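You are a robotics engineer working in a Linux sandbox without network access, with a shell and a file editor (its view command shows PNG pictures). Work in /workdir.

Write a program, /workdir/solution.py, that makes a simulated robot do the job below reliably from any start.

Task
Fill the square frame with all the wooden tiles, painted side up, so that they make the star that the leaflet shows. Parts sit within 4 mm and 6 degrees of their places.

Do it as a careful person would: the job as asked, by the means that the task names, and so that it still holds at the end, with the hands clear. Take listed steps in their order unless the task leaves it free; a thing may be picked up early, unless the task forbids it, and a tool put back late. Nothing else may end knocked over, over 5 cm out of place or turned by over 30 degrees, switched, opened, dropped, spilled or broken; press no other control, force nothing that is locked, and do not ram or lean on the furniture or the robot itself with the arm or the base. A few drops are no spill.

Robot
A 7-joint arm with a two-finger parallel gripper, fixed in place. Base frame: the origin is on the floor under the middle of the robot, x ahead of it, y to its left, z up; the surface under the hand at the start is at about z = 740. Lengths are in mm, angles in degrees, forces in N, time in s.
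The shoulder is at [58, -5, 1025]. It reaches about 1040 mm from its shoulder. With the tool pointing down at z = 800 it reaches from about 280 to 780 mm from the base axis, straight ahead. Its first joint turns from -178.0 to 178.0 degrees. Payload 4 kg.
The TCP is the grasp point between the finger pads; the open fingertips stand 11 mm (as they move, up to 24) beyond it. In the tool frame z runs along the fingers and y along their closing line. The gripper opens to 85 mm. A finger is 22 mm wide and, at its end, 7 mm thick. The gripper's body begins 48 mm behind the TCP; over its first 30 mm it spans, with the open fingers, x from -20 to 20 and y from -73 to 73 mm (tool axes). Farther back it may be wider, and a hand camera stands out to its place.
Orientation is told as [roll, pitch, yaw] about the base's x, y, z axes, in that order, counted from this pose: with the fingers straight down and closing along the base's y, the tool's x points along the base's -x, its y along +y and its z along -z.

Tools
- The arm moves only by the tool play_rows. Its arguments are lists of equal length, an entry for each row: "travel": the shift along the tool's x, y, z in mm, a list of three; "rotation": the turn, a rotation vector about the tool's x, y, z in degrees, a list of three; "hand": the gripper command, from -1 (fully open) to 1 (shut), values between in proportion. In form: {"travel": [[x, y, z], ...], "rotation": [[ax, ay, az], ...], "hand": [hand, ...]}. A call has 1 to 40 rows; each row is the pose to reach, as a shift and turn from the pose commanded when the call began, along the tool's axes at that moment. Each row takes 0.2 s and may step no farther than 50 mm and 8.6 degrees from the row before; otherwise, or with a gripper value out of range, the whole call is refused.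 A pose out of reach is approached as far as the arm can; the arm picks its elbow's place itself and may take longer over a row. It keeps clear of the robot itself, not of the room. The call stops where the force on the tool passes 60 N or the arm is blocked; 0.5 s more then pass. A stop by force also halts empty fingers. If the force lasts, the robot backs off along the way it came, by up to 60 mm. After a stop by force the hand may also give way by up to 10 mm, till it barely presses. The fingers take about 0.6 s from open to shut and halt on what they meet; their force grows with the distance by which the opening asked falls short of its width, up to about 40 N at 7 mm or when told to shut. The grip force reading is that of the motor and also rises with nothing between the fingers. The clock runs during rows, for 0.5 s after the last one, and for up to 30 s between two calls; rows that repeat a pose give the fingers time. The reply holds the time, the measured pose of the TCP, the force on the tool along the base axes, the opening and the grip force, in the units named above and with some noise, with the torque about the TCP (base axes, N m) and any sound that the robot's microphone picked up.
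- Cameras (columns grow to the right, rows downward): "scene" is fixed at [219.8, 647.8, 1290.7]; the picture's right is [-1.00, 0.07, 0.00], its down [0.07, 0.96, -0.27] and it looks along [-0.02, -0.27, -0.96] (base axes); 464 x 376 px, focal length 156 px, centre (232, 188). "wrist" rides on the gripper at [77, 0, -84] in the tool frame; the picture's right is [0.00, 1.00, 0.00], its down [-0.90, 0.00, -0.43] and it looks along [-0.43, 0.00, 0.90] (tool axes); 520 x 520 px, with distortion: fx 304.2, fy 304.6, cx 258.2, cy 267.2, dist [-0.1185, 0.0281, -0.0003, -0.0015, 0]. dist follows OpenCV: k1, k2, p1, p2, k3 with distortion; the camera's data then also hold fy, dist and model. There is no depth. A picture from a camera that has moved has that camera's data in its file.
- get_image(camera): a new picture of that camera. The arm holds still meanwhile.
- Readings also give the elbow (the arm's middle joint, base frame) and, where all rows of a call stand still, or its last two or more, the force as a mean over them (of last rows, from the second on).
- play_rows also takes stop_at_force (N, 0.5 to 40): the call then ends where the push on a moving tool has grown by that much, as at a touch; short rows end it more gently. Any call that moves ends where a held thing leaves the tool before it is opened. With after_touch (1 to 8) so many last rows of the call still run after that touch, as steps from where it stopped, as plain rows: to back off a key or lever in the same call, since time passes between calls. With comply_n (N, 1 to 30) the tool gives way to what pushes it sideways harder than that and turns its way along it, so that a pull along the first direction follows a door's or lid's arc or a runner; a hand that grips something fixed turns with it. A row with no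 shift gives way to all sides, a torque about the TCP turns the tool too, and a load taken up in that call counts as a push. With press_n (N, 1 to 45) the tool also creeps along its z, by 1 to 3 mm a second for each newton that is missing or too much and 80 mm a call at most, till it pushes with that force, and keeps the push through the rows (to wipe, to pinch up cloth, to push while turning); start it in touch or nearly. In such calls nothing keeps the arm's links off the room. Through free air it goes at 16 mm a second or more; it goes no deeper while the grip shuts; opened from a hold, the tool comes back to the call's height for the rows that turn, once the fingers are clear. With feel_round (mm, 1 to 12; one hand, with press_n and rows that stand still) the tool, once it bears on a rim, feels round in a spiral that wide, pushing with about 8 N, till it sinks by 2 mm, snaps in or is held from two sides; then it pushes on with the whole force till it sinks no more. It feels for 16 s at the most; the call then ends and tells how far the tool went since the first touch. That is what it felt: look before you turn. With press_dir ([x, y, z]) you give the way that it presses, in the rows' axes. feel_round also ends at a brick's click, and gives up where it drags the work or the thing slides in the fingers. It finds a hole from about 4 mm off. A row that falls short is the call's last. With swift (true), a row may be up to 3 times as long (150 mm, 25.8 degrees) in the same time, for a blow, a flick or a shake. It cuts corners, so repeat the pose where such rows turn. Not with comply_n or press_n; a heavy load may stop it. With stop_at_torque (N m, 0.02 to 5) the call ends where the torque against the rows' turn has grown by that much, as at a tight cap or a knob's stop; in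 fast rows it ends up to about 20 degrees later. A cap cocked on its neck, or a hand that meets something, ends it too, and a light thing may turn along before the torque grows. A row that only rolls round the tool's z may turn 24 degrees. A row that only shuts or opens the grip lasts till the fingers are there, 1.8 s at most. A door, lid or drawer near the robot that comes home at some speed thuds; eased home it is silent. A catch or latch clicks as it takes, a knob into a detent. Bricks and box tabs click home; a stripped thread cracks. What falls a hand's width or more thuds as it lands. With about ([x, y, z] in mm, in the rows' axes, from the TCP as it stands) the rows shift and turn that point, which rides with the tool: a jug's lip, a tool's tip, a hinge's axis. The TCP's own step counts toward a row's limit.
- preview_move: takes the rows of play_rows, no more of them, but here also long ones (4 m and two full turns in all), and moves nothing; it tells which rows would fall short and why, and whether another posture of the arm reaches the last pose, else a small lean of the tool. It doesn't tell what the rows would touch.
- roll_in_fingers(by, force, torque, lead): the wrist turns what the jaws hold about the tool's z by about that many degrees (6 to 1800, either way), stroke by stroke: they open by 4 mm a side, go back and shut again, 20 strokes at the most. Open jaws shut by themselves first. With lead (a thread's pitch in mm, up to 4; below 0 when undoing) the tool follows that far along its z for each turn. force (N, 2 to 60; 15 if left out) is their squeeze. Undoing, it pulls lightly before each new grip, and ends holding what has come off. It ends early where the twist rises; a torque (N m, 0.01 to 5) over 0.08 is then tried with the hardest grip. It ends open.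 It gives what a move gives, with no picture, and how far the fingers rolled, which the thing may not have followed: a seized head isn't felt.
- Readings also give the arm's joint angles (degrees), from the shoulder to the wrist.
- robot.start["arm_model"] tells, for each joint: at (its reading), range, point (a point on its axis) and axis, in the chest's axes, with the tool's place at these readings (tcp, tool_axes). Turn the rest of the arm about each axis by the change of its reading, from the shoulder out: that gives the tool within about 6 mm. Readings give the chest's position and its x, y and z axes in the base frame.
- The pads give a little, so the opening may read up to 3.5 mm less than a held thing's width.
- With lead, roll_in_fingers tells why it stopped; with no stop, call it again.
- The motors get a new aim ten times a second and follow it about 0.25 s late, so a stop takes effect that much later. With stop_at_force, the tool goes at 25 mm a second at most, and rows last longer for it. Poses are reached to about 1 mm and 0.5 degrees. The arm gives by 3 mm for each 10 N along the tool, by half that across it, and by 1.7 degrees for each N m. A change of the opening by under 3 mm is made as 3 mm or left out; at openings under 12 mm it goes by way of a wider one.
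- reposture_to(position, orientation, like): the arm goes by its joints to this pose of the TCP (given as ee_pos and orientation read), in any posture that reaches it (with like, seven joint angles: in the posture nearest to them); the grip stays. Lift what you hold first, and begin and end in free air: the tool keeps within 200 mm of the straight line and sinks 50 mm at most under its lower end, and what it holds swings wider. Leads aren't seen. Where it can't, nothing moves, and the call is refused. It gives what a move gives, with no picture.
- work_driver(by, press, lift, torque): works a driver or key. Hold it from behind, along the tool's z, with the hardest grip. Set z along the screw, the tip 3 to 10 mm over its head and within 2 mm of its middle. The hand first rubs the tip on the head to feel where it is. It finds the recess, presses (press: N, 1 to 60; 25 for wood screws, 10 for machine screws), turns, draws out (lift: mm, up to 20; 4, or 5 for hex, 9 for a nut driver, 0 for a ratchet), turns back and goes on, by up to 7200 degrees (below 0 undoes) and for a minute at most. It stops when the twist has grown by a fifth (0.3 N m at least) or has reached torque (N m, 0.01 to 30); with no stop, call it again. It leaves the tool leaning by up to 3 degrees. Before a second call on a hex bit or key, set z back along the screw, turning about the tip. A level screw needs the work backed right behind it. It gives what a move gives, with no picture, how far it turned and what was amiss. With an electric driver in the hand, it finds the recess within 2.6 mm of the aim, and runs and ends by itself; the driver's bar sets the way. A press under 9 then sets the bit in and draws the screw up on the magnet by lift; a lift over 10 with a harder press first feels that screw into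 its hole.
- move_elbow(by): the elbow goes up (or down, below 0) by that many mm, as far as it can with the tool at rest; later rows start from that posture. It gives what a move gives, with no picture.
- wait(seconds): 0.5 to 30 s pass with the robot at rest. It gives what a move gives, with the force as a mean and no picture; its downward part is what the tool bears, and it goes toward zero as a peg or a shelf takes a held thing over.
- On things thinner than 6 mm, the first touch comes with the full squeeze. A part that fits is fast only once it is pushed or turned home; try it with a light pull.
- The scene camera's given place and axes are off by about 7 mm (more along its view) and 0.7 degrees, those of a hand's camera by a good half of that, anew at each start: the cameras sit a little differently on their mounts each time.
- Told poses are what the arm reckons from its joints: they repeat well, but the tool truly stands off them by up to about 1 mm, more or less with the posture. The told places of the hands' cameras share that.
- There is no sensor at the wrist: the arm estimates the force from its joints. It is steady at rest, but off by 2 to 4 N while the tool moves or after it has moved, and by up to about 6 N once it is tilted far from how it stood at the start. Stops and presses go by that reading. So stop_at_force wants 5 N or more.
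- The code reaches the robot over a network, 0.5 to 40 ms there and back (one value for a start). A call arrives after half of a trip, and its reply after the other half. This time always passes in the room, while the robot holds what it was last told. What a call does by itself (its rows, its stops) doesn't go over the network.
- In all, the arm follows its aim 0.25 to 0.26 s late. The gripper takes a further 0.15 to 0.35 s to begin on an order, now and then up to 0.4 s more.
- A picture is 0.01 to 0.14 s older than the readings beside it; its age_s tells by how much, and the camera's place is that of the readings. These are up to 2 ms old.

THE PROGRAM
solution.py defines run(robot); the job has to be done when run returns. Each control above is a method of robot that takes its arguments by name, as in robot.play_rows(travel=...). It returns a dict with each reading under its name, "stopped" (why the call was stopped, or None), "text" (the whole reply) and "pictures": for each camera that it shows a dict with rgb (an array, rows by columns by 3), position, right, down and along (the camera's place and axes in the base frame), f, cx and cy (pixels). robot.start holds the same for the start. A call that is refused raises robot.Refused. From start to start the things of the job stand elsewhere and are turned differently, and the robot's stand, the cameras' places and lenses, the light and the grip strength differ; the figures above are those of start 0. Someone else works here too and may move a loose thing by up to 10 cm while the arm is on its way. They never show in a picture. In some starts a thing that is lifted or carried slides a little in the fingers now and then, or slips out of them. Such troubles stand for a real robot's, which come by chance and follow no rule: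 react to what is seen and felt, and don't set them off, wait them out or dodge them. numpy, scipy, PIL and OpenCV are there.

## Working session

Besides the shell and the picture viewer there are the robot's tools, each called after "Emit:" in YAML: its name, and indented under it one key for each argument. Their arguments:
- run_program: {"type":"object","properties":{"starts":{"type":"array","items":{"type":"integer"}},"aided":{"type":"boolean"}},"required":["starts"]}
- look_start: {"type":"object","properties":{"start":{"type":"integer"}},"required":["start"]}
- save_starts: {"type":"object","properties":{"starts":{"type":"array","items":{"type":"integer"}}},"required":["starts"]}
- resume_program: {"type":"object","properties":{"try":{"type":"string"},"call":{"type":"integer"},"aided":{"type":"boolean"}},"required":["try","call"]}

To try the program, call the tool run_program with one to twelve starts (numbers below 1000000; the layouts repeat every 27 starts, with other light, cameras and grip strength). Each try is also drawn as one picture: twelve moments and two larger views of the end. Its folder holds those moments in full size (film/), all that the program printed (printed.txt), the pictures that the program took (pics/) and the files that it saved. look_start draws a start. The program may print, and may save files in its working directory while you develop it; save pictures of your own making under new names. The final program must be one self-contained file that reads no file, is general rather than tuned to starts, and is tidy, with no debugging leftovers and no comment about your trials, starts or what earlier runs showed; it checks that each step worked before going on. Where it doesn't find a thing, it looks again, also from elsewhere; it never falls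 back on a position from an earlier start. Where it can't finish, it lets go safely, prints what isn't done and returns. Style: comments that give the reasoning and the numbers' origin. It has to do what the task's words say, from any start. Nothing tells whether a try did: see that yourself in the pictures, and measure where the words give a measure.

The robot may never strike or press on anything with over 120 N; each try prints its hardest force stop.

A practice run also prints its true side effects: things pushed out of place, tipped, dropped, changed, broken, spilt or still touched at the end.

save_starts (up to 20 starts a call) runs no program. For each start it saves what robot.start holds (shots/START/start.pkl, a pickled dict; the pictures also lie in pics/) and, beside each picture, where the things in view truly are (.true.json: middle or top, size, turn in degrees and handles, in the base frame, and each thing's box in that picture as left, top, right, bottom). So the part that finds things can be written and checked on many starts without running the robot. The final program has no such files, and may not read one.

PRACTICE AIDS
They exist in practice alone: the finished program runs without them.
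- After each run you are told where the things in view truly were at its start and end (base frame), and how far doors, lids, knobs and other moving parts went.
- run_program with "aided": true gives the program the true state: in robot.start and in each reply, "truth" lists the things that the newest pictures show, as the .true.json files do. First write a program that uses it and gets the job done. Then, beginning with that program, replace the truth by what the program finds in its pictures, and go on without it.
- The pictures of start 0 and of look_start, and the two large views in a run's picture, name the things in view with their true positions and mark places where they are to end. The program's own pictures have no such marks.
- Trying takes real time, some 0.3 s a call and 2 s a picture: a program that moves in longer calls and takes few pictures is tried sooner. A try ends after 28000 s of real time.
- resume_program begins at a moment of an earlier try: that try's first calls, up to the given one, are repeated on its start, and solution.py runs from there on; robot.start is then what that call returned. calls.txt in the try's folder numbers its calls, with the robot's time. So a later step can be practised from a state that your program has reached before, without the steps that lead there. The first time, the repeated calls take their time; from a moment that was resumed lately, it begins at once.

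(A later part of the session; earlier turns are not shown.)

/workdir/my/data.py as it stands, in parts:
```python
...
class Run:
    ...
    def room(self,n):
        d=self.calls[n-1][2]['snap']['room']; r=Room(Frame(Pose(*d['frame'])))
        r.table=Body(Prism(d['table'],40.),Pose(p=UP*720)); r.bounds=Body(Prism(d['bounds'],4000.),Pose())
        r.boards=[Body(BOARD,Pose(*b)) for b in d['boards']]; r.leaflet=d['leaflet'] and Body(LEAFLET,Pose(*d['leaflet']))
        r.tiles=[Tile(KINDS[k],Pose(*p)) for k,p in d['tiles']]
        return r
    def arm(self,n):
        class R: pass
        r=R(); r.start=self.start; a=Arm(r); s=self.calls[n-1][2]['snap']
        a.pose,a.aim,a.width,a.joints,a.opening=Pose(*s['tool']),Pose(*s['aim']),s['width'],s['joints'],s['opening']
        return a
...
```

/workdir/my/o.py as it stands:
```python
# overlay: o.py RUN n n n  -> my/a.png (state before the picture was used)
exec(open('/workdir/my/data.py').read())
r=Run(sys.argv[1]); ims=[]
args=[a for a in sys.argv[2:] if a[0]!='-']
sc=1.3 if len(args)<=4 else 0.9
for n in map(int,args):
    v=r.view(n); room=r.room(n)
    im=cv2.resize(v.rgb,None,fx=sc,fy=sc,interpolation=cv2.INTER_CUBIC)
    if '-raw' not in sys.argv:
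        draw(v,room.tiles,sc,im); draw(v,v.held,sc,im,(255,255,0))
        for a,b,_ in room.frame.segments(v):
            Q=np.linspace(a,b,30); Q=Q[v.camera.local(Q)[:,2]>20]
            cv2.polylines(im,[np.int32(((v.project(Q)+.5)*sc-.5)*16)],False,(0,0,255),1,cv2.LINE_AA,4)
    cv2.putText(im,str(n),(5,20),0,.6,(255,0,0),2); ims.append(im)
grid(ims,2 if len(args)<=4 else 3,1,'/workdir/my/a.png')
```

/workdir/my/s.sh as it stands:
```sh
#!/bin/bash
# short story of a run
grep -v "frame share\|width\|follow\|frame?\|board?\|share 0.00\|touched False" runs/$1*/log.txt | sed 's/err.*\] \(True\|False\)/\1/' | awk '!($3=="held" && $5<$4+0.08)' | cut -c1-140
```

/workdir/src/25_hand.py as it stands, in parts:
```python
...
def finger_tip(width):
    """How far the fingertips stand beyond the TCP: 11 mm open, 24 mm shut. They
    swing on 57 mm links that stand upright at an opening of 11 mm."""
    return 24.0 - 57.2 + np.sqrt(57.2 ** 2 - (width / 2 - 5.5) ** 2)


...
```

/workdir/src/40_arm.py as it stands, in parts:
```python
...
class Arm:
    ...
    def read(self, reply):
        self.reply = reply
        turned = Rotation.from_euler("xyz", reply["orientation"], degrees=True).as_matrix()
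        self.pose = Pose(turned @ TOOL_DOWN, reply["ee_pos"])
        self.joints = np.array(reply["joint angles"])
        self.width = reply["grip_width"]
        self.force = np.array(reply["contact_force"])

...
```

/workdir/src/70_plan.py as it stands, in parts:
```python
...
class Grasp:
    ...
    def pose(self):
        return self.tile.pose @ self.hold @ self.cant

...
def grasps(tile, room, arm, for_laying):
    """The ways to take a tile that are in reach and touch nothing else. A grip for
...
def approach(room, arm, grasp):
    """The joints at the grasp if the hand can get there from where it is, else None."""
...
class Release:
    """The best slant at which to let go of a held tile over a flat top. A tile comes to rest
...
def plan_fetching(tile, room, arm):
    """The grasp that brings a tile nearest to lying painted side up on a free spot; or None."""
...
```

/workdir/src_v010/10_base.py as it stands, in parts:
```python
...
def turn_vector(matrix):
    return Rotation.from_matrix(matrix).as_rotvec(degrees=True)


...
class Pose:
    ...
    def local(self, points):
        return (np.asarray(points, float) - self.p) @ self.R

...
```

Emit:
run_program:
  starts: [85,221,215,200,202,214]

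```text
start 85: the program ran to its end; ended at 947 s after 488 calls; force stops 0; side effects: none; picture: runs/019_start85/film.png
truly, at the start (base frame, mm): square tile frame middle [423.0, 465.0, 748.0], turned -45.0 degrees; square tile middle [24.0, 647.0, 764.0], turned -63.0 degrees; square tile middle [298.0, 619.0, 764.0], turned -38.0 degrees; square tile middle [578.0, 120.0, 764.0], turned -52.0 degrees; square tile middle [621.0, 334.0, 764.0], turned -168.0 degrees; triangle tile middle [226.0, 476.0, 764.0], turned -107.0 degrees; triangle tile middle [228.0, 683.0, 764.0], turned 112.0 degrees; triangle tile middle [569.0, 233.0, 764.0], turned 40.0 degrees; triangle tile middle [770.0, 218.0, 756.0], turned 71.0 degrees; diamond tile middle [130.0, 580.0, 766.0], turned -50.0 degrees; diamond tile middle [153.0, 793.0, 766.0], turned -22.0 degrees; diamond tile middle [458.0, 259.0, 766.0], turned -53.0 degrees; diamond tile middle [687.0, 103.0, 756.0], turned 17.0 degrees; diamond tile middle [115.0, 697.0, 769.0], turned -49.0 degrees; diamond tile middle [246.0, 568.0, 769.0], turned -49.0 degrees; diamond tile middle [518.0, 189.0, 769.0], turned -45.0 degrees
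truly, at the end (base frame, mm): square tile frame middle [423.0, 465.0, 748.0], turned -45.0 degrees; square tile middle [503.0, 465.0, 755.0], turned -45.0 degrees; square tile middle [422.0, 546.0, 755.0], turned -45.0 degrees; square tile middle [342.0, 465.0, 755.0], turned -45.0 degrees; square tile middle [422.0, 385.0, 755.0], turned -135.0 degrees; triangle tile middle [377.0, 421.0, 755.0], turned -135.0 degrees; triangle tile middle [378.0, 511.0, 755.0], turned 135.0 degrees; triangle tile middle [468.0, 511.0, 755.0], turned 45.0 degrees; triangle tile middle [468.0, 420.0, 755.0], turned -45.0 degrees; diamond tile middle [439.0, 425.0, 758.0], turned -90.0 degrees; diamond tile middle [463.0, 482.0, 758.0], turned 180.0 degrees; diamond tile middle [406.0, 506.0, 758.0], turned -91.0 degrees; diamond tile middle [382.0, 449.0, 758.0], turned 0.0 degrees; diamond tile middle [440.0, 506.0, 761.0], turned -135.0 degrees; diamond tile middle [463.0, 449.0, 761.0], turned -45.0 degrees; diamond tile middle [405.0, 426.0, 761.0], turned 45.0 degrees
The star is complete.
t 947.1 cpu 86 troubles 4 [48 103] the green square is not where it was|[64 134] the tile has slipped out|[277 532] the tile has slipped out|[381 732] the tile has slipped out

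start 221: the program ran to its end; ended at 942 s after 466 calls; force stops 0; side effects: none; picture: runs/019_start221/film.png
truly, at the start (base frame, mm): square tile frame middle [325.0, 504.0, 748.0], turned -45.0 degrees; square tile middle [-64.0, 700.0, 764.0], turned 77.0 degrees; square tile middle [181.0, 687.0, 764.0], turned 79.0 degrees; square tile middle [501.0, 131.0, 764.0], turned 177.0 degrees; square tile middle [499.0, 382.0, 764.0], turned -11.0 degrees; triangle tile middle [67.0, 559.0, 764.0], turned 43.0 degrees; triangle tile middle [145.0, 806.0, 748.0], turned 97.0 degrees; triangle tile middle [509.0, 248.0, 764.0], turned -48.0 degrees; triangle tile middle [640.0, 217.0, 764.0], turned 19.0 degrees; diamond tile middle [14.0, 635.0, 766.0], turned -58.0 degrees; diamond tile middle [79.0, 844.0, 766.0], turned -14.0 degrees; diamond tile middle [322.0, 303.0, 764.0], turned 116.0 degrees; diamond tile middle [558.0, 197.0, 766.0], turned -49.0 degrees; diamond tile middle [15.0, 753.0, 769.0], turned -57.0 degrees; diamond tile middle [128.0, 608.0, 769.0], turned -56.0 degrees; diamond tile middle [406.0, 202.0, 769.0], turned -117.0 degrees
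truly, at the end (base frame, mm): square tile frame middle [325.0, 504.0, 748.0], turned -44.0 degrees; square tile middle [244.0, 503.0, 755.0], turned 46.0 degrees; square tile middle [406.0, 505.0, 755.0], turned 46.0 degrees; square tile middle [326.0, 424.0, 755.0], turned 135.0 degrees; square tile middle [324.0, 585.0, 755.0], turned -44.0 degrees; triangle tile middle [370.0, 550.0, 755.0], turned 46.0 degrees; triangle tile middle [280.0, 458.0, 755.0], turned -134.0 degrees; triangle tile middle [371.0, 459.0, 755.0], turned -44.0 degrees; triangle tile middle [280.0, 549.0, 755.0], turned 136.0 degrees; diamond tile middle [309.0, 545.0, 758.0], turned -89.0 degrees; diamond tile middle [365.0, 520.0, 758.0], turned 1.0 degrees; diamond tile middle [285.0, 487.0, 758.0], turned -179.0 degrees; diamond tile middle [343.0, 463.0, 758.0], turned -90.0 degrees; diamond tile middle [366.0, 487.0, 761.0], turned -44.0 degrees; diamond tile middle [285.0, 521.0, 761.0], turned -44.0 degrees; diamond tile middle [342.0, 545.0, 761.0], turned -134.0 degrees
The star is complete.
t 941.9 cpu 83 troubles 1 [271 533] the tile has slipped out

start 215: the program ran to its end; ended at 804 s after 412 calls; force stops 0; side effects: none; picture: runs/019_start215/film.png
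truly, at the start (base frame, mm): square tile frame middle [352.0, 536.0, 748.0], turned -45.0 degrees; square tile middle [-1.0, 716.0, 764.0], turned 39.0 degrees; square tile middle [259.0, 682.0, 764.0], turned -113.0 degrees; square tile middle [565.0, 151.0, 764.0], turned 17.0 degrees; square tile middle [487.0, 391.0, 764.0], turned -25.0 degrees; triangle tile middle [529.0, 278.0, 764.0], turned 60.0 degrees; triangle tile middle [672.0, 309.0, 764.0], turned 165.0 degrees; diamond tile middle [49.0, 637.0, 766.0], turned -122.0 degrees; diamond tile middle [112.0, 822.0, 766.0], turned -45.0 degrees; diamond tile middle [416.0, 264.0, 766.0], turned -33.0 degrees; diamond tile middle [612.0, 238.0, 766.0], turned -32.0 degrees; diamond tile middle [61.0, 771.0, 769.0], turned -49.0 degrees; diamond tile middle [209.0, 612.0, 769.0], turned -76.0 degrees; diamond tile middle [496.0, 219.0, 769.0], turned -25.0 degrees; diamond tile middle [451.0, 327.0, 769.0], turned -30.0 degrees; mosaic board middle [532.0, 283.0, 748.0], turned -29.0 degrees
truly, at the end (base frame, mm): square tile frame middle [352.0, 536.0, 748.0], turned -45.0 degrees; square tile middle [351.0, 455.0, 755.0], turned 45.0 degrees; square tile middle [352.0, 617.0, 755.0], turned -135.0 degrees; square tile middle [271.0, 536.0, 755.0], turned 45.0 degrees; square tile middle [433.0, 535.0, 755.0], turned -45.0 degrees; triangle tile middle [397.0, 490.0, 755.0], turned -45.0 degrees; triangle tile middle [307.0, 491.0, 755.0], turned -135.0 degrees; triangle tile middle [398.0, 580.0, 755.0], turned 45.0 degrees; triangle tile middle [307.0, 581.0, 755.0], turned 135.0 degrees; diamond tile middle [369.0, 495.0, 758.0], turned -90.0 degrees; diamond tile middle [311.0, 519.0,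 758.0], turned 0.0 degrees; diamond tile middle [393.0, 552.0, 758.0], turned 0.0 degrees; diamond tile middle [336.0, 576.0, 758.0], turned -90.0 degrees; diamond tile middle [369.0, 576.0, 761.0], turned 45.0 degrees; diamond tile middle [312.0, 553.0, 761.0], turned -45.0 degrees; diamond tile middle [336.0, 496.0, 761.0], turned 45.0 degrees
The star is complete.
t 803.8 cpu 72 troubles 4 [135 264] the fingers did not close on the white triangle as they should|[200 392] no white triangle can be taken|[206 403] no white triangle can be taken|[218 426] the fingers did not close on the white triangle as they should

start 200: the program ran to its end; ended at 727 s after 381 calls; force stops 0; side effects: none; picture: runs/019_start200/film.png
truly, at the start (base frame, mm): square tile frame middle [423.0, 536.0, 748.0], turned -45.0 degrees; square tile middle [32.0, 712.0, 764.0], turned 149.0 degrees; square tile middle [301.0, 707.0, 764.0], turned 142.0 degrees; square tile middle [617.0, 140.0, 764.0], turned 2.0 degrees; square tile middle [598.0, 443.0, 764.0], turned -152.0 degrees; triangle tile middle [242.0, 551.0, 761.0], turned -119.0 degrees; triangle tile middle [166.0, 695.0, 764.0], turned 51.0 degrees; triangle tile middle [589.0, 306.0, 764.0], turned 44.0 degrees; triangle tile middle [733.0, 279.0, 764.0], turned -75.0 degrees; diamond tile middle [125.0, 642.0, 766.0], turned -43.0 degrees; diamond tile middle [148.0, 822.0, 766.0], turned 129.0 degrees; diamond tile middle [397.0, 326.0, 750.0], turned -56.0 degrees; diamond tile middle [658.0, 245.0, 766.0], turned -48.0 degrees; diamond tile middle [96.0, 756.0, 769.0], turned -42.0 degrees; diamond tile middle [289.0, 597.0, 756.0], turned -126.0 degrees; diamond tile middle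 [541.0, 258.0, 769.0], turned -41.0 degrees
truly, at the end (base frame, mm): square tile frame middle [423.0, 536.0, 748.0], turned -45.0 degrees; square tile middle [343.0, 536.0, 755.0], turned 135.0 degrees; square tile middle [423.0, 617.0, 755.0], turned 136.0 degrees; square tile middle [504.0, 536.0, 755.0], turned 45.0 degrees; square tile middle [423.0, 456.0, 755.0], turned -135.0 degrees; triangle tile middle [378.0, 582.0, 755.0], turned 135.0 degrees; triangle tile middle [469.0, 491.0, 755.0], turned -45.0 degrees; triangle tile middle [469.0, 581.0, 755.0], turned 45.0 degrees; triangle tile middle [378.0, 491.0, 755.0], turned -135.0 degrees; diamond tile middle [383.0, 521.0, 758.0], turned 0.0 degrees; diamond tile middle [464.0, 553.0, 758.0], turned -180.0 degrees; diamond tile middle [440.0, 496.0, 758.0], turned -90.0 degrees; diamond tile middle [407.0, 577.0, 758.0], turned -89.0 degrees; diamond tile middle [440.0, 576.0, 761.0], turned 45.0 degrees; diamond tile middle [406.0, 496.0, 761.0], turned 45.0 degrees; diamond tile middle [464.0, 519.0, 761.0], turned -45.0 degrees
The star is complete.
t 727.5 cpu 69 troubles 0

start 202: the program ran to its end; ended at 645 s after 343 calls; force stops 0; side effects: none; picture: runs/019_start202/film.png
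truly, at the start (base frame, mm): square tile frame middle [301.0, 496.0, 748.0], turned -45.0 degrees; square tile middle [-72.0, 727.0, 759.0], turned -87.0 degrees; square tile middle [231.0, 648.0, 764.0], turned 90.0 degrees; square tile middle [477.0, 151.0, 764.0], turned -56.0 degrees; square tile middle [478.0, 425.0, 764.0], turned 87.0 degrees; triangle tile middle [72.0, 551.0, 764.0], turned 174.0 degrees; triangle tile middle [138.0, 757.0, 764.0], turned -9.0 degrees; triangle tile middle [477.0, 265.0, 764.0], turned 36.0 degrees; triangle tile middle [639.0, 219.0, 764.0], turned -20.0 degrees; diamond tile middle [11.0, 608.0, 766.0], turned -114.0 degrees; diamond tile middle [54.0, 829.0, 764.0], turned 97.0 degrees; diamond tile middle [346.0, 296.0, 766.0], turned -146.0 degrees; diamond tile middle [556.0, 203.0, 766.0], turned 111.0 degrees; diamond tile middle [30.0, 734.0, 769.0], turned -53.0 degrees; diamond tile middle [151.0, 596.0, 769.0], turned -53.0 degrees; diamond tile middle [422.0, 225.0, 769.0], turned -49.0 degrees
truly, at the end (base frame, mm): square tile frame middle [301.0, 496.0, 748.0], turned -45.0 degrees; square tile middle [301.0, 415.0, 755.0], turned -135.0 degrees; square tile middle [301.0, 577.0, 755.0], turned 45.0 degrees; square tile middle [220.0, 496.0, 755.0], turned -45.0 degrees; square tile middle [382.0, 497.0, 755.0], turned 45.0 degrees; triangle tile middle [256.0, 542.0, 755.0], turned 135.0 degrees; triangle tile middle [347.0, 451.0, 755.0], turned -45.0 degrees; triangle tile middle [347.0, 541.0, 755.0], turned 45.0 degrees; triangle tile middle [256.0, 451.0, 755.0], turned -135.0 degrees; diamond tile middle [284.0, 537.0, 758.0], turned -90.0 degrees; diamond tile middle [261.0, 480.0, 758.0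], turned 0.0 degrees; diamond tile middle [342.0, 513.0, 758.0], turned -180.0 degrees; diamond tile middle [318.0, 456.0, 758.0], turned 90.0 degrees; diamond tile middle [317.0, 537.0, 761.0], turned -135.0 degrees; diamond tile middle [342.0, 480.0, 761.0], turned -44.0 degrees; diamond tile middle [285.0, 456.0, 761.0], turned -135.0 degrees
The star is complete.
t 645.3 cpu 65 troubles 0

start 214: the program ran to its end; ended at 919 s after 468 calls; force stops 0; side effects: none; picture: runs/019_start214/film.png
truly, at the start (base frame, mm): square tile frame middle [324.0, 441.0, 748.0], turned -43.0 degrees; square tile middle [-60.0, 616.0, 764.0], turned 80.0 degrees; square tile middle [211.0, 586.0, 764.0], turned -37.0 degrees; square tile middle [486.0, 49.0, 764.0], turned 101.0 degrees; square tile middle [458.0, 356.0, 764.0], turned -25.0 degrees; triangle tile middle [80.0, 426.0, 752.0], turned -68.0 degrees; triangle tile middle [193.0, 685.0, 756.0], turned 51.0 degrees; triangle tile middle [476.0, 196.0, 764.0], turned 45.0 degrees; triangle tile middle [668.0, 163.0, 748.0], turned 14.0 degrees; diamond tile middle [44.0, 544.0, 766.0], turned -49.0 degrees; diamond tile middle [49.0, 796.0, 756.0], turned -147.0 degrees; diamond tile middle [312.0, 226.0, 766.0], turned -168.0 degrees; diamond tile middle [546.0, 136.0, 766.0], turned -47.0 degrees; diamond tile middle [27.0, 660.0, 769.0], turned -48.0 degrees; diamond tile middle [161.0, 534.0, 769.0], turned -48.0 degrees; diamond tile middle [383.0, 128.0, 767.0], turned 30.0 degrees
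truly, at the end (base frame, mm): square tile frame middle [324.0, 441.0, 748.0], turned -43.0 degrees; square tile middle [404.0, 444.0, 755.0], turned 47.0 degrees; square tile middle [326.0, 361.0, 755.0], turned -43.0 degrees; square tile middle [321.0, 522.0, 755.0], turned 137.0 degrees; square tile middle [243.0, 439.0, 755.0], turned -43.0 degrees; triangle tile middle [279.0, 395.0, 755.0], turned -133.0 degrees; triangle tile middle [276.0, 485.0, 755.0], turned 137.0 degrees; triangle tile middle [368.0, 488.0, 755.0], turned 47.0 degrees; triangle tile middle [370.0, 398.0, 755.0], turned -43.0 degrees; diamond tile middle [284.0, 424.0, 758.0], turned 2.0 degrees; diamond tile middle [306.0, 482.0, 758.0], turned 92.0 degrees; diamond tile middle [363.0, 459.0, 758.0], turned -178.0 degrees; diamond tile middle [341.0, 401.0, 758.0], turned -88.0 degrees; diamond tile middle [308.0, 401.0, 761.0], turned -134.0 degrees; diamond tile middle [283.0, 456.0, 761.0], turned -43.0 degrees; diamond tile middle [339.0, 483.0, 761.0], turned 47.0 degrees
The star is complete.
t 919.5 cpu 76 troubles 2 [251 472] the tile has slipped out|[350 685] the tile has slipped out
```

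```bash
cd /workdir; my/s.sh 019_start215 | sed -n '1,200p' | grep -v "tile? \(red\|yel\|green\)" | sed -n 1,90p
```

```text
[11 27] camera [-1.9   1.16  5.83] frame [352.3 535.5 747.5] 44.6
[31 57] leaflet? 2.15 [472. 661. 740.] 42.2
[31 57] tile? white triangle [669. 309. 762.] 4 share 0.98 area 1128 [667. 309. 764.] 0
[31 57] tile? white triangle [222. 761. 762.] 5 share 0.86 area 1040 [219.3 758.5 764. ] 0
[31 57] tile? white triangle [531. 282. 762.] 5 share 0.96 area 1065 [531.4 282.3 764. ] 0
[31 57] tile? white triangle [ 78. 541. 762.] 2 share 0.82 area 865 [ 70.1 538.2 748. ] 180
[34 83] take green square [259.4 681.1 764. ] tilt 0 cost 0.0 [-0. -0. -1.] 63.0
[43 98] lay green square least 1.6 lift 0.4 True high 0.3 [-1.2  0.3 -0.3]
[49 106] take green square [486.9 391.5 764. ] tilt 0 cost 0.0 [ 0. -0. -1.] 63.0
[58 123] lay green square least 1.6 lift 0.4 True high 0.4 [-0.4 -0.4  0.3]
[64 131] take green square [ -0.8 716.6 764. ] tilt 0 cost 0.6 [ 0.08  0.07 -0.99] 63.0
[73 149] lay green square least 1.6 lift 0.4 True high 1.1 [-0.1  0.8  1.2]
[79 157] take green square [563.6 150.5 764. ] tilt 0 cost 0.0 [-0.  0. -1.] 63.0
[88 175] lay green square least 1.6 lift 0.4 True high 0.7 [-0.6  0.1  0.5]
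[94 184] take white triangle [531.4 282.3 764. ] tilt 0 cost 0.0 [ 0.  0. -1.] 49.526911934581186
[103 202] lay white triangle least 1.7 lift 0.4 True high 0.2 [-1.3  1.   1. ]
[109 210] take white triangle [667. 309. 764.] tilt 0 cost 0.0 [ 0. -0. -1.] 49.526911934581186
[118 230] lay white triangle least 1.6 lift 0.4 True high 0.4 [-0.5  0.9 -0.7]
[128 246] fetch: cost 1.9, of it release 0.0, fall 0 32.526911934581186 [ 0.02  0.26 -0.97] [ 0. -0.  1.]
[131 255] take white triangle [219.3 758.5 764. ] tilt 0 cost 1.9 [ 0.02  0.26 -0.97] 49.526911934581186
[135 264] TROUBLE: the fingers did not close on the white triangle as they should
[143 278] tile? white triangle [228. 774. 762.] 3 share 0.90 area 1024 [225.1 777.4 756.6] 46
[143 278] fetch: cost 6.2, of it release 4.1, fall 57 32.526911934581186 [-0.25  0.7  -0.67] [-0.97  0.    0.25]
[146 291] take white triangle [ 72.  538.7 748. ] tilt 180 cost 2.1 [-0.25  0.7  -0.67] 49.526911934581186
[152 299] set down [126. 591. 791.] fall 57 cost 4.0 [-0.97  0.    0.25]
[165 328] tile? white triangle [121. 590. 762.] 3 share 0.98 area 1014 [123.2 591.4 764. ] 0
[167 332] take white triangle [123.2 591.4 764. ] tilt 0 cost 0.0 [-0.  0. -1.] 49.526911934581186
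[176 350] lay white triangle least 1.6 lift 0.4 True high 0.7 [-1.7 -0.4 -0.9]
[180 355] fetch: cost 0.3, of it release 0.1, fall 0 32.526911934581186 [-0.41  0.42 -0.81] [-0.59  0.    0.81]
[182 360] take yellow diamond [113.1 821.8 766.5] tilt 0 cost 0.3 [-0.41  0.42 -0.81] 49.526911934581186
[188 368] set down [138. 608. 787.] fall 0 cost 0.1 [-0.59 -0.    0.81]
[200 392] TROUBLE: no white triangle can be taken
[206 403] TROUBLE: no white triangle can be taken
[212 413] fetch: cost 2.8, of it release 0.5, fall 0 46.0 [ 0.25  0.25 -0.94] [-0.91  0.    0.41]
[214 417] take white triangle [224.6 777.8 756.6] tilt 45 cost 2.3 [ 0.25  0.25 -0.94] 63.0
[218 426] TROUBLE: the fingers did not close on the white triangle as they should
[226 441] tile? white triangle [242. 779. 762.] 3 share 0.95 area 1110 [238.2 784.1 753.2] 23
[226 441] fetch: cost 2.4, of it release 0.2, fall 3 46.0 [ 0.3   0.3  -0.91] [-0.77  0.    0.64]
[229 448] take white triangle [238.2 784.1 753.2] tilt 23 cost 2.1 [ 0.3   0.3  -0.91] 63.0
[235 457] held 0.78 0.88 [ 0.95  0.    0.   -0.   -0.    0.17] [ 2.75 -0.07 -1.76 -0.01  5.61  0.14]
[235 457] set down [486. 386. 779.] fall 3 cost 0.3 [-0.77  0.    0.64]
[244 478] unwind [ 53.   45.9  25.8  75.  159.5 -63.4  98.2]
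[252 507] take white triangle [481.6 392.1 764. ] tilt 0 cost 0.0 [-0.  0. -1.] 49.526911934581186
[261 524] lay white triangle least 1.7 lift 0.4 True high 0.3 [-0.7 -0.3  0.1]
[267 532] take yellow diamond [128.2 616.  766.5] tilt 0 cost 0.0 [ 0. -0. -1.] 49.526911934581186
[276 549] lay yellow diamond least 1.7 lift 2.4 True high 2.1 [-1.4  0.1  1.1]
[282 558] take yellow diamond [415.1 263.7 766.5] tilt 0 cost 0.0 [-0. -0. -1.] 49.526911934581186
[291 576] lay yellow diamond least 1.6 lift 2.0 True high 1.9 [-0.9 -0.2 -0.4]
[297 586] take yellow diamond [ 49.2 637.5 766.5] tilt 0 cost 0.0 [-0.  0. -1.] 49.526911934581186
[306 606] lay yellow diamond least 1.6 lift 2.0 True high 1.7 [-0.5 -0.1 -1.3]
[312 614] take yellow diamond [611.3 237.3 766.5] tilt 0 cost 0.0 [-0. -0. -1.] 49.526911934581186
[321 634] lay yellow diamond least 1.6 lift 2.4 True high 1.7 [-1.7 -0.5  1. ]
[327 641] take red diamond [208.9 610.9 769.5] tilt 0 cost 0.0 [-0. -0. -1.] 49.526911934581186
[336 659] lay red diamond least 1.1 lift 1.6 True high 1.6 [-0.6  0.1 -0.3]
[342 667] take red diamond [450.6 327.1 769.5] tilt 0 cost 0.0 [-0. -0. -1.] 49.526911934581186
[351 686] lay red diamond least 0.9 lift 1.2 True high 1.2 [0.5 0.  0.6]
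[357 697] take red diamond [495.3 218.9 769.5] tilt 0 cost 0.0 [-0. -0. -1.] 49.526911934581186
[366 718] lay red diamond least 0.3 lift 1.2 True high 0.8 [-1.3 -0.4 -0.7]
[370 722] fetch: cost 0.0, of it release 0.0, fall 0 32.526911934581186 [-0.2   0.23 -0.95] [-0.31  0.    0.95]
[372 728] take red diamond [ 61.2 770.6 769.5] tilt 0 cost 0.0 [-0.2   0.23 -0.95] 49.526911934581186
[378 738] set down [181. 643. 795.] fall 0 cost 0.0 [-0.31  0.    0.95]
[392 762] take red diamond [176.2 647.6 769.5] tilt 0 cost 0.0 [-0.  0. -1.] 49.526911934581186
[401 782] lay red diamond least -0.1 lift 0.8 True high 0.7 [-0.8  0.9  0.2]
```

View /workdir/runs/019_start215/film.png

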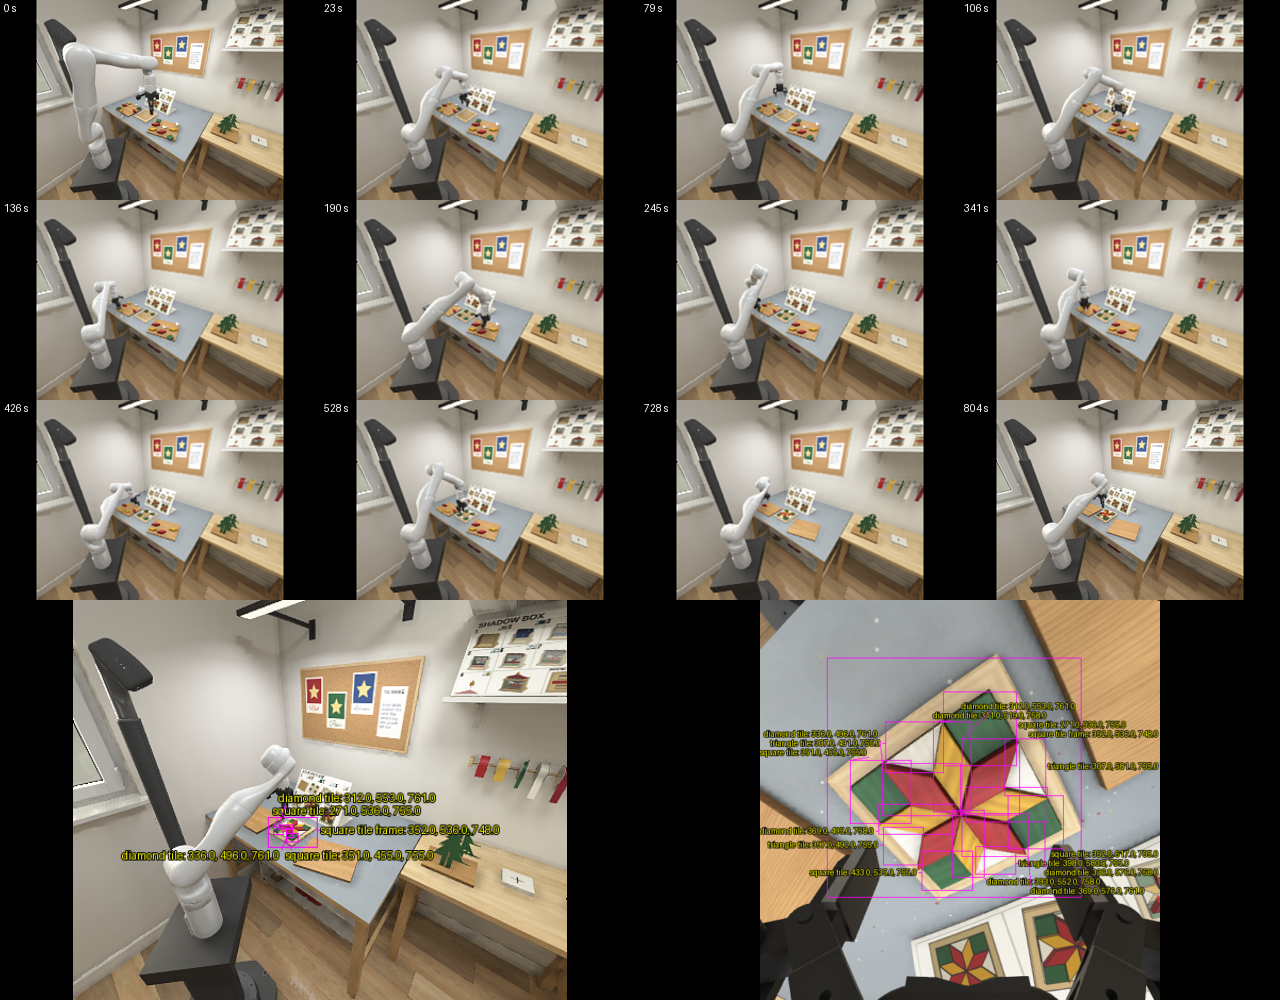

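```bash
cd /workdir && grep -n "^\[1[23][0-9] \|^\[21[0-9] " runs/019_start215/log.txt | cut -c1-160; grep -h -A3 "^.*fetch" runs/019_*/log.txt | grep "take\|width" | cut -c1-130; python3 - <<'EOF'
exec(open('/workdir/my/data.py').read())
r=Run('019_start215')
print([n for n in r.pics if 120<n<230])
for n in range(131,136): c=r.calls[n-1]; print(n,c[0],c[2].get('ee_pos'),c[2].get('grip_width'),c[2].get('contact_force'),c[2].get('grasp_force'))
EOF
python3 my/o.py 019_start215 131 139 214 222
```

```text
73:[122 234] frame share 0.91 0.96 [-0.15  0.7   0.23  0.    0.   -0.02]
74:[122 234]   follow white 0.84 0.79 [-0.08  0.05  0.   -0.    0.   -0.14]
75:[122 234]   follow green 0.84 1.00 [ 0.39 -0.48  0.   -0.    0.   -0.18]
76:[122 234]   follow green 0.83 0.72 [-0.02 -0.49  0.    0.    0.    0.06]
77:[128 246] fetch: cost 1.9, of it release 0.0, fall 0 32.526911934581186 [ 0.02  0.26 -0.97] [ 0. -0.  1.]
78:[131 255] take white triangle [219.3 758.5 764. ] tilt 0 cost 1.9 [ 0.02  0.26 -0.97] 49.526911934581186
79:[131 255]   follow white 0.93 0.97 [-0.14  0.81 -0.    0.   -0.   -0.04]
80:[134 262] width 0.0 32.526911934581186 14.0
81:[135 264] TROUBLE: the fingers did not close on the white triangle as they should
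110:[212 413] fetch: cost 2.8, of it release 0.5, fall 0 46.0 [ 0.25  0.25 -0.94] [-0.91  0.    0.41]
111:[214 417] take white triangle [224.6 777.8 756.6] tilt 45 cost 2.3 [ 0.25  0.25 -0.94] 63.0
112:[214 417]   follow white 0.93 0.97 [-0.03  0.08 -0.01 -0.   -0.03 -0.01]
113:[217 424] width 31.9 46.0 22.6
114:[218 426] TROUBLE: the fingers did not close on the white triangle as they should
[204 373] take yellow diamond [149.3 822.4 766.5] tilt 0 cost 0.3 [-0.37  0.46 -0.81] 49.526911934581186
[207 379] width 32.9 32.526911934581186 27.5
[276 506] take red diamond [ 97.8 756.1 769.5] tilt 0 cost 0.0 [-0.23  0.21 -0.95] 49.526911934581186
[279 512] width 32.9 32.526911934581186 27.7
[311 569] take red diamond [290.4 598.6 756.9] tilt 93 cost 0.9 [-0.13 -0.1  -0.99] 44.0
[314 575] width 27.6 27.0 27.7
[340 643] take red diamond [560.  324.3 769.5] tilt 180 cost 1.5 [ 0.75  0.3  -0.59] 49.526911934581186
[343 649] width 32.9 32.526911934581186 27.9
[84 168] take green square [-71.8 727.2 759.4] tilt 21 cost -0.0 [ 0.2   0.14 -0.97] 63.0
[87 174] width 46.4 46.0 40.5
[230 429] take yellow diamond [ 53.5 828.9 764.4] tilt 21 cost 0.1 [ 0.1   0.43 -0.9 ] 49.526911934581186
[233 435] width 32.8 32.526911934581186 40.7
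[121 236] take white triangle [673.1 164.  748. ] tilt 0 cost 1.8 [ 0. -0. -1.] 63.0
[124 243] width 46.0 46.0 25.7
[156 296] take white triangle [ 82.  422.4 756.9] tilt 91 cost 1.3 [-0.15  0.43 -0.89] 33.0
[159 302] width 16.0 16.0 25.6
[195 370] take white triangle [193.1 684.4 751.8] tilt 92 cost 2.9 [-0.33  0.32 -0.89] 22.0
[198 376] width 16.0 16.0 25.8
[298 565] take yellow diamond [ 50.2 795.3 757.1] tilt 92 cost 1.3 [ 0.51  0.3  -0.81] 38.0
[301 571] width 21.1 21.0 25.9
[318 605] take yellow diamond [544.3 147.2 766.5] tilt 180 cost 1.0 [ 0.4   0.7  -0.59] 49.526911934581186
[321 611] width 32.8 32.526911934581186 25.7
[361 710] take yellow diamond [312.1 487.4 770.1] tilt 73 cost 1.6 [-0.42 -0.   -0.91] 38.0
[364 716] width 21.1 21.0 25.5
[131 255] take white triangle [219.3 758.5 764. ] tilt 0 cost 1.9 [ 0.02  0.26 -0.97] 49.526911934581186
[134 262] width 0.0 32.526911934581186 14.0
[146 291] take white triangle [ 72.  538.7 748. ] tilt 180 cost 2.1 [-0.25  0.7  -0.67] 49.526911934581186
[149 297] width 32.7 32.526911934581186 23.5
[182 360] take yellow diamond [113.1 821.8 766.5] tilt 0 cost 0.3 [-0.41  0.42 -0.81] 49.526911934581186
[185 366] width 32.7 32.526911934581186 24.2
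[214 417] take white triangle [224.6 777.8 756.6] tilt 45 cost 2.3 [ 0.25  0.25 -0.94] 63.0
[217 424] width 31.9 46.0 22.6
[229 448] take white triangle [238.2 784.1 753.2] tilt 23 cost 2.1 [ 0.3   0.3  -0.91] 63.0
[232 454] width 46.0 46.0 23.7
[372 728] take red diamond [ 61.2 770.6 769.5] tilt 0 cost 0.0 [-0.2   0.23 -0.95] 49.526911934581186
[375 735] width 32.7 32.526911934581186 23.4
[138 266] take white triangle [144.  809.6 748. ] tilt 0 cost 4.4 [ 0.17  0.28 -0.94] 38.526911934581186
[141 272] width 33.7 32.526911934581186 42.5
[225 428] take yellow diamond [ 78.5 842.7 766.5] tilt 0 cost 1.2 [ 0.42  0.42 -0.8 ] 49.526911934581186
[228 434] width 33.7 32.526911934581186 42.8
[322 636] take red diamond [306.5 459.  778.5] tilt 105 cost 1.5 [ 0.81  0.12 -0.57] 44.0
[325 643] width 26.9 27.0 43.1
[399 789] take red diamond [469.  323.9 773.4] tilt 92 cost 1.5 [ 0.22  0.22 -0.95] 44.0
[402 796] width 27.2 27.0 42.6
[421 836] take red diamond [143.8 647.3 769.5] tilt 180 cost 0.4 [ 0.73  0.16 -0.67] 49.526911934581186
[424 842] width 32.6 32.526911934581186 43.6
[178 342] take white triangle [769.5 218.  751.7] tilt 92 cost 1.9 [ 0.31 -0.33 -0.89] 33.0
[181 348] width 16.1 16.0 24.9
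[250 480] take yellow diamond [153.8 793.5 766.5] tilt 0 cost 0.3 [ 0.62  0.26 -0.74] 49.526911934581186
[253 487] width 32.8 32.526911934581186 24.6
[307 595] take yellow diamond [686.4 104.  757.1] tilt 92 cost 1.0 [-0.01  0.04 -1.  ] 38.0
[310 601] width 21.1 21.0 24.9
[405 780] take red diamond [472.1 357.2 762.5] tilt 135 cost 2.7 [ 0.08  0.46 -0.88] 38.526911934581186
[408 785] width 32.8 32.526911934581186 24.7
[425 817] take red diamond [545.2 285.5 773. ] tilt 93 cost 1.5 [ 0.25  0.19 -0.95] 44.0
[428 823] width 27.3 27.0 24.8
[445 858] take red diamond [516.6 314.5 769.5] tilt 180 cost 1.0 [ 0.78  0.21 -0.59] 49.526911934581186
[448 865] width 32.8 32.526911934581186 24.5
[122, 124, 126, 128, 131, 139, 141, 143, 146, 152, 161, 163, 165, 167, 174, 180, 182, 188, 196, 198, 200, 202, 204, 206, 208, 210, 212, 214, 222, 224, 226, 229]
131 get_image None None None None
132 play_rows [218.0, 743.8, 841.3] 50.2 [-1.7, 0.1, -0.4] 0.0
133 play_rows [219.4, 758.3, 787.9] 50.2 [-0.5, 0.5, 0.5] 0.0
134 play_rows [219.9, 759.3, 794.2] 0.0 [-0.6, -3.9, 6.6] 14.0
135 play_rows [220.0, 759.2, 794.2] 49.0 [-1.1, -1.1, -0.7] 0.0
```

View /workdir/my/a.png

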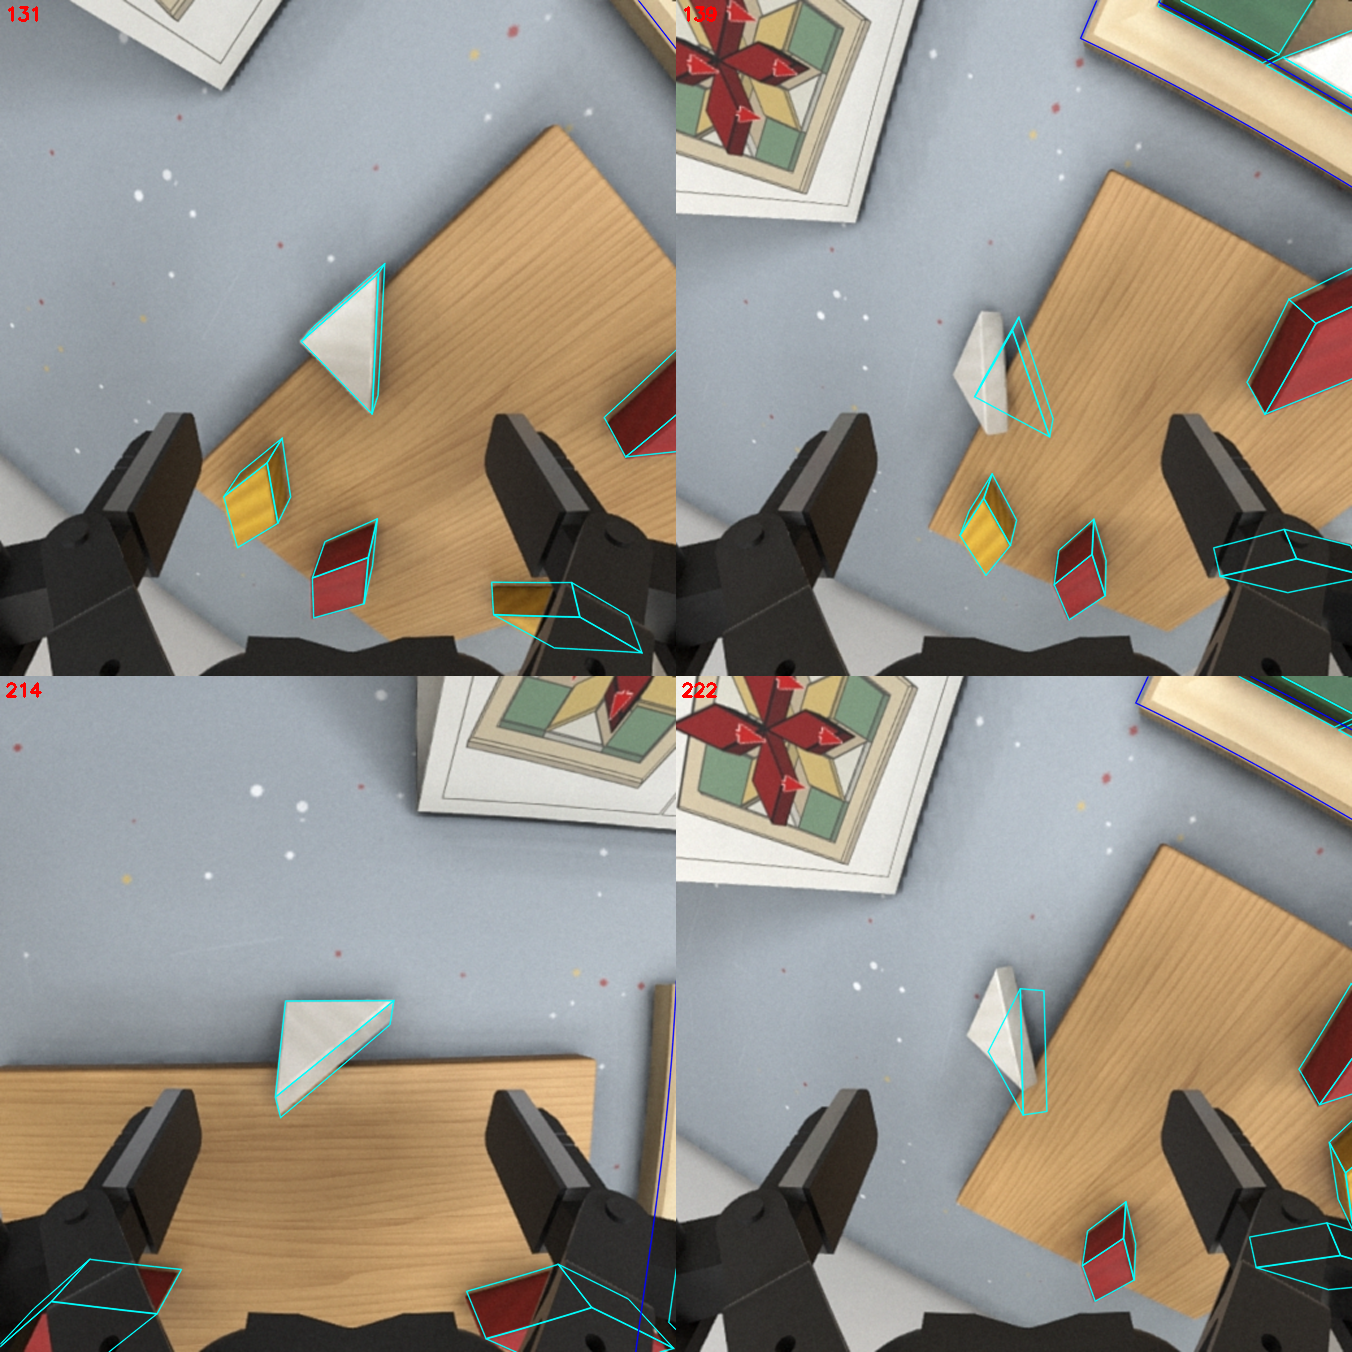

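```bash
cd /workdir && cat > /tmp/h1.py <<'EOF'
exec(open('/workdir/my/data.py').read())
def desc(g):
    t=g.tile; tip=finger_tip(g.width)
    P=t.pose.local(g.pose([[0,s*g.width/2,tip] for s in (1,-1)]))
    return 'cost %.1f w %.0f open %.0f cant %.0f depths %s z %s'%(g.cost,g.width,g.opening,np.linalg.norm(turn_vector(g.cant.R)),t.kind.height/2-P[:,2],g.pose.R[:,2])
for name,n,pt in (('019_start215',131,(219,758)),('019_start221',138,(144,809)),('019_start221',225,(78,842)),('019_start215',200,(225,777))):
    r=Run(name); room=r.room(n); arm=r.arm(n); t=min(room.tiles,key=lambda t:np.linalg.norm(t.pose.p[:2]-pt))
    t0=time.time(); G=grasps(t,room,arm,False); print(name,n,t.kind.name,len(G),time.time()-t0)
    cs=[g.cost+Release(t.kind,g.hold,g.width).cost for g in G]
    for i in np.argsort(cs)[:5]: print('  ',round(cs[i],1),desc(G[i]),approach(room,arm,G[i]) is not None)
    if n==200:
        ok=[approach(room,arm,g) is not None for g in G]; print('ok',sum(ok),[k for k,i in enumerate(np.argsort(cs)) if ok[i]])
    g=plan_fetching(t,room,arm); print('chosen',g and desc(g))
EOF
python3 /tmp/h1.py
```

```text
019_start215 131 white triangle 378 0.352475643157959
   1.9 cost 1.9 w 33 open 50 cant 15 depths [10.21  1.79] z [ 0.02  0.26 -0.97] True
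   1.9 cost 1.9 w 33 open 50 cant 15 depths [ 1.79 10.21] z [ 0.02  0.26 -0.97] True
   2.0 cost 2.0 w 46 open 63 cant 0 depths [8.85 8.85] z [ 0.23  0.2  -0.95] True
   2.1 cost 2.1 w 46 open 63 cant 0 depths [8.74 8.74] z [ 0.31  0.27 -0.91] True
   2.1 cost 2.1 w 46 open 63 cant 0 depths [8.74 8.74] z [-0.27  0.31 -0.91] True
fetch: cost 1.9, of it release 0.0, fall 0 32.526911934581186 [ 0.02  0.26 -0.97] [ 0. -0.  1.]
chosen cost 1.9 w 33 open 50 cant 15 depths [10.21  1.79] z [ 0.02  0.26 -0.97]
019_start221 138 white triangle 7 0.23918485641479492
   4.4 cost 4.4 w 33 open 39 cant 15 depths [0.84 9.08] z [ 0.17  0.28 -0.94] True
   4.4 cost 4.4 w 33 open 39 cant 15 depths [9.08 0.84] z [ 0.17  0.28 -0.94] True
   4.8 cost 4.8 w 33 open 39 cant 15 depths [-1.11  7.12] z [ 0.17  0.28 -0.94] True
   4.8 cost 4.8 w 33 open 39 cant 15 depths [ 7.12 -1.11] z [ 0.17  0.28 -0.94] True
   5.2 cost 5.0 w 46 open 52 cant 0 depths [4.82 4.82] z [-0.64  0.5  -0.59] True
fetch: cost 4.4, of it release 0.0, fall 0 32.526911934581186 [ 0.17  0.28 -0.94] [ 0.21 -0.    0.98]
chosen cost 4.4 w 33 open 39 cant 15 depths [0.84 9.08] z [ 0.17  0.28 -0.94]
019_start221 225 yellow diamond 126 0.19845342636108398
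   1.3 cost 1.2 w 33 open 50 cant 8 depths [10.26  6.6 ] z [ 0.42  0.42 -0.8 ] True
   1.3 cost 1.2 w 33 open 50 cant 8 depths [ 6.6  10.26] z [ 0.42  0.42 -0.8 ] True
   1.5 cost 1.4 w 33 open 50 cant 8 depths [9.91 6.55] z [ 0.49  0.46 -0.74] True
   1.5 cost 1.4 w 33 open 50 cant 8 depths [6.55 9.91] z [ 0.49  0.46 -0.74] True
   1.5 cost 1.4 w 33 open 50 cant 8 depths [4.17 7.83] z [ 0.42  0.42 -0.8 ] True
fetch: cost 1.3, of it release 0.1, fall 0 32.526911934581186 [ 0.42  0.42 -0.8 ] [-0.59 -0.    0.81]
chosen cost 1.2 w 33 open 50 cant 8 depths [10.26  6.6 ] z [ 0.42  0.42 -0.8 ]
019_start215 200 white triangle 0 0.24384546279907227
ok 0 []
chosen None
```

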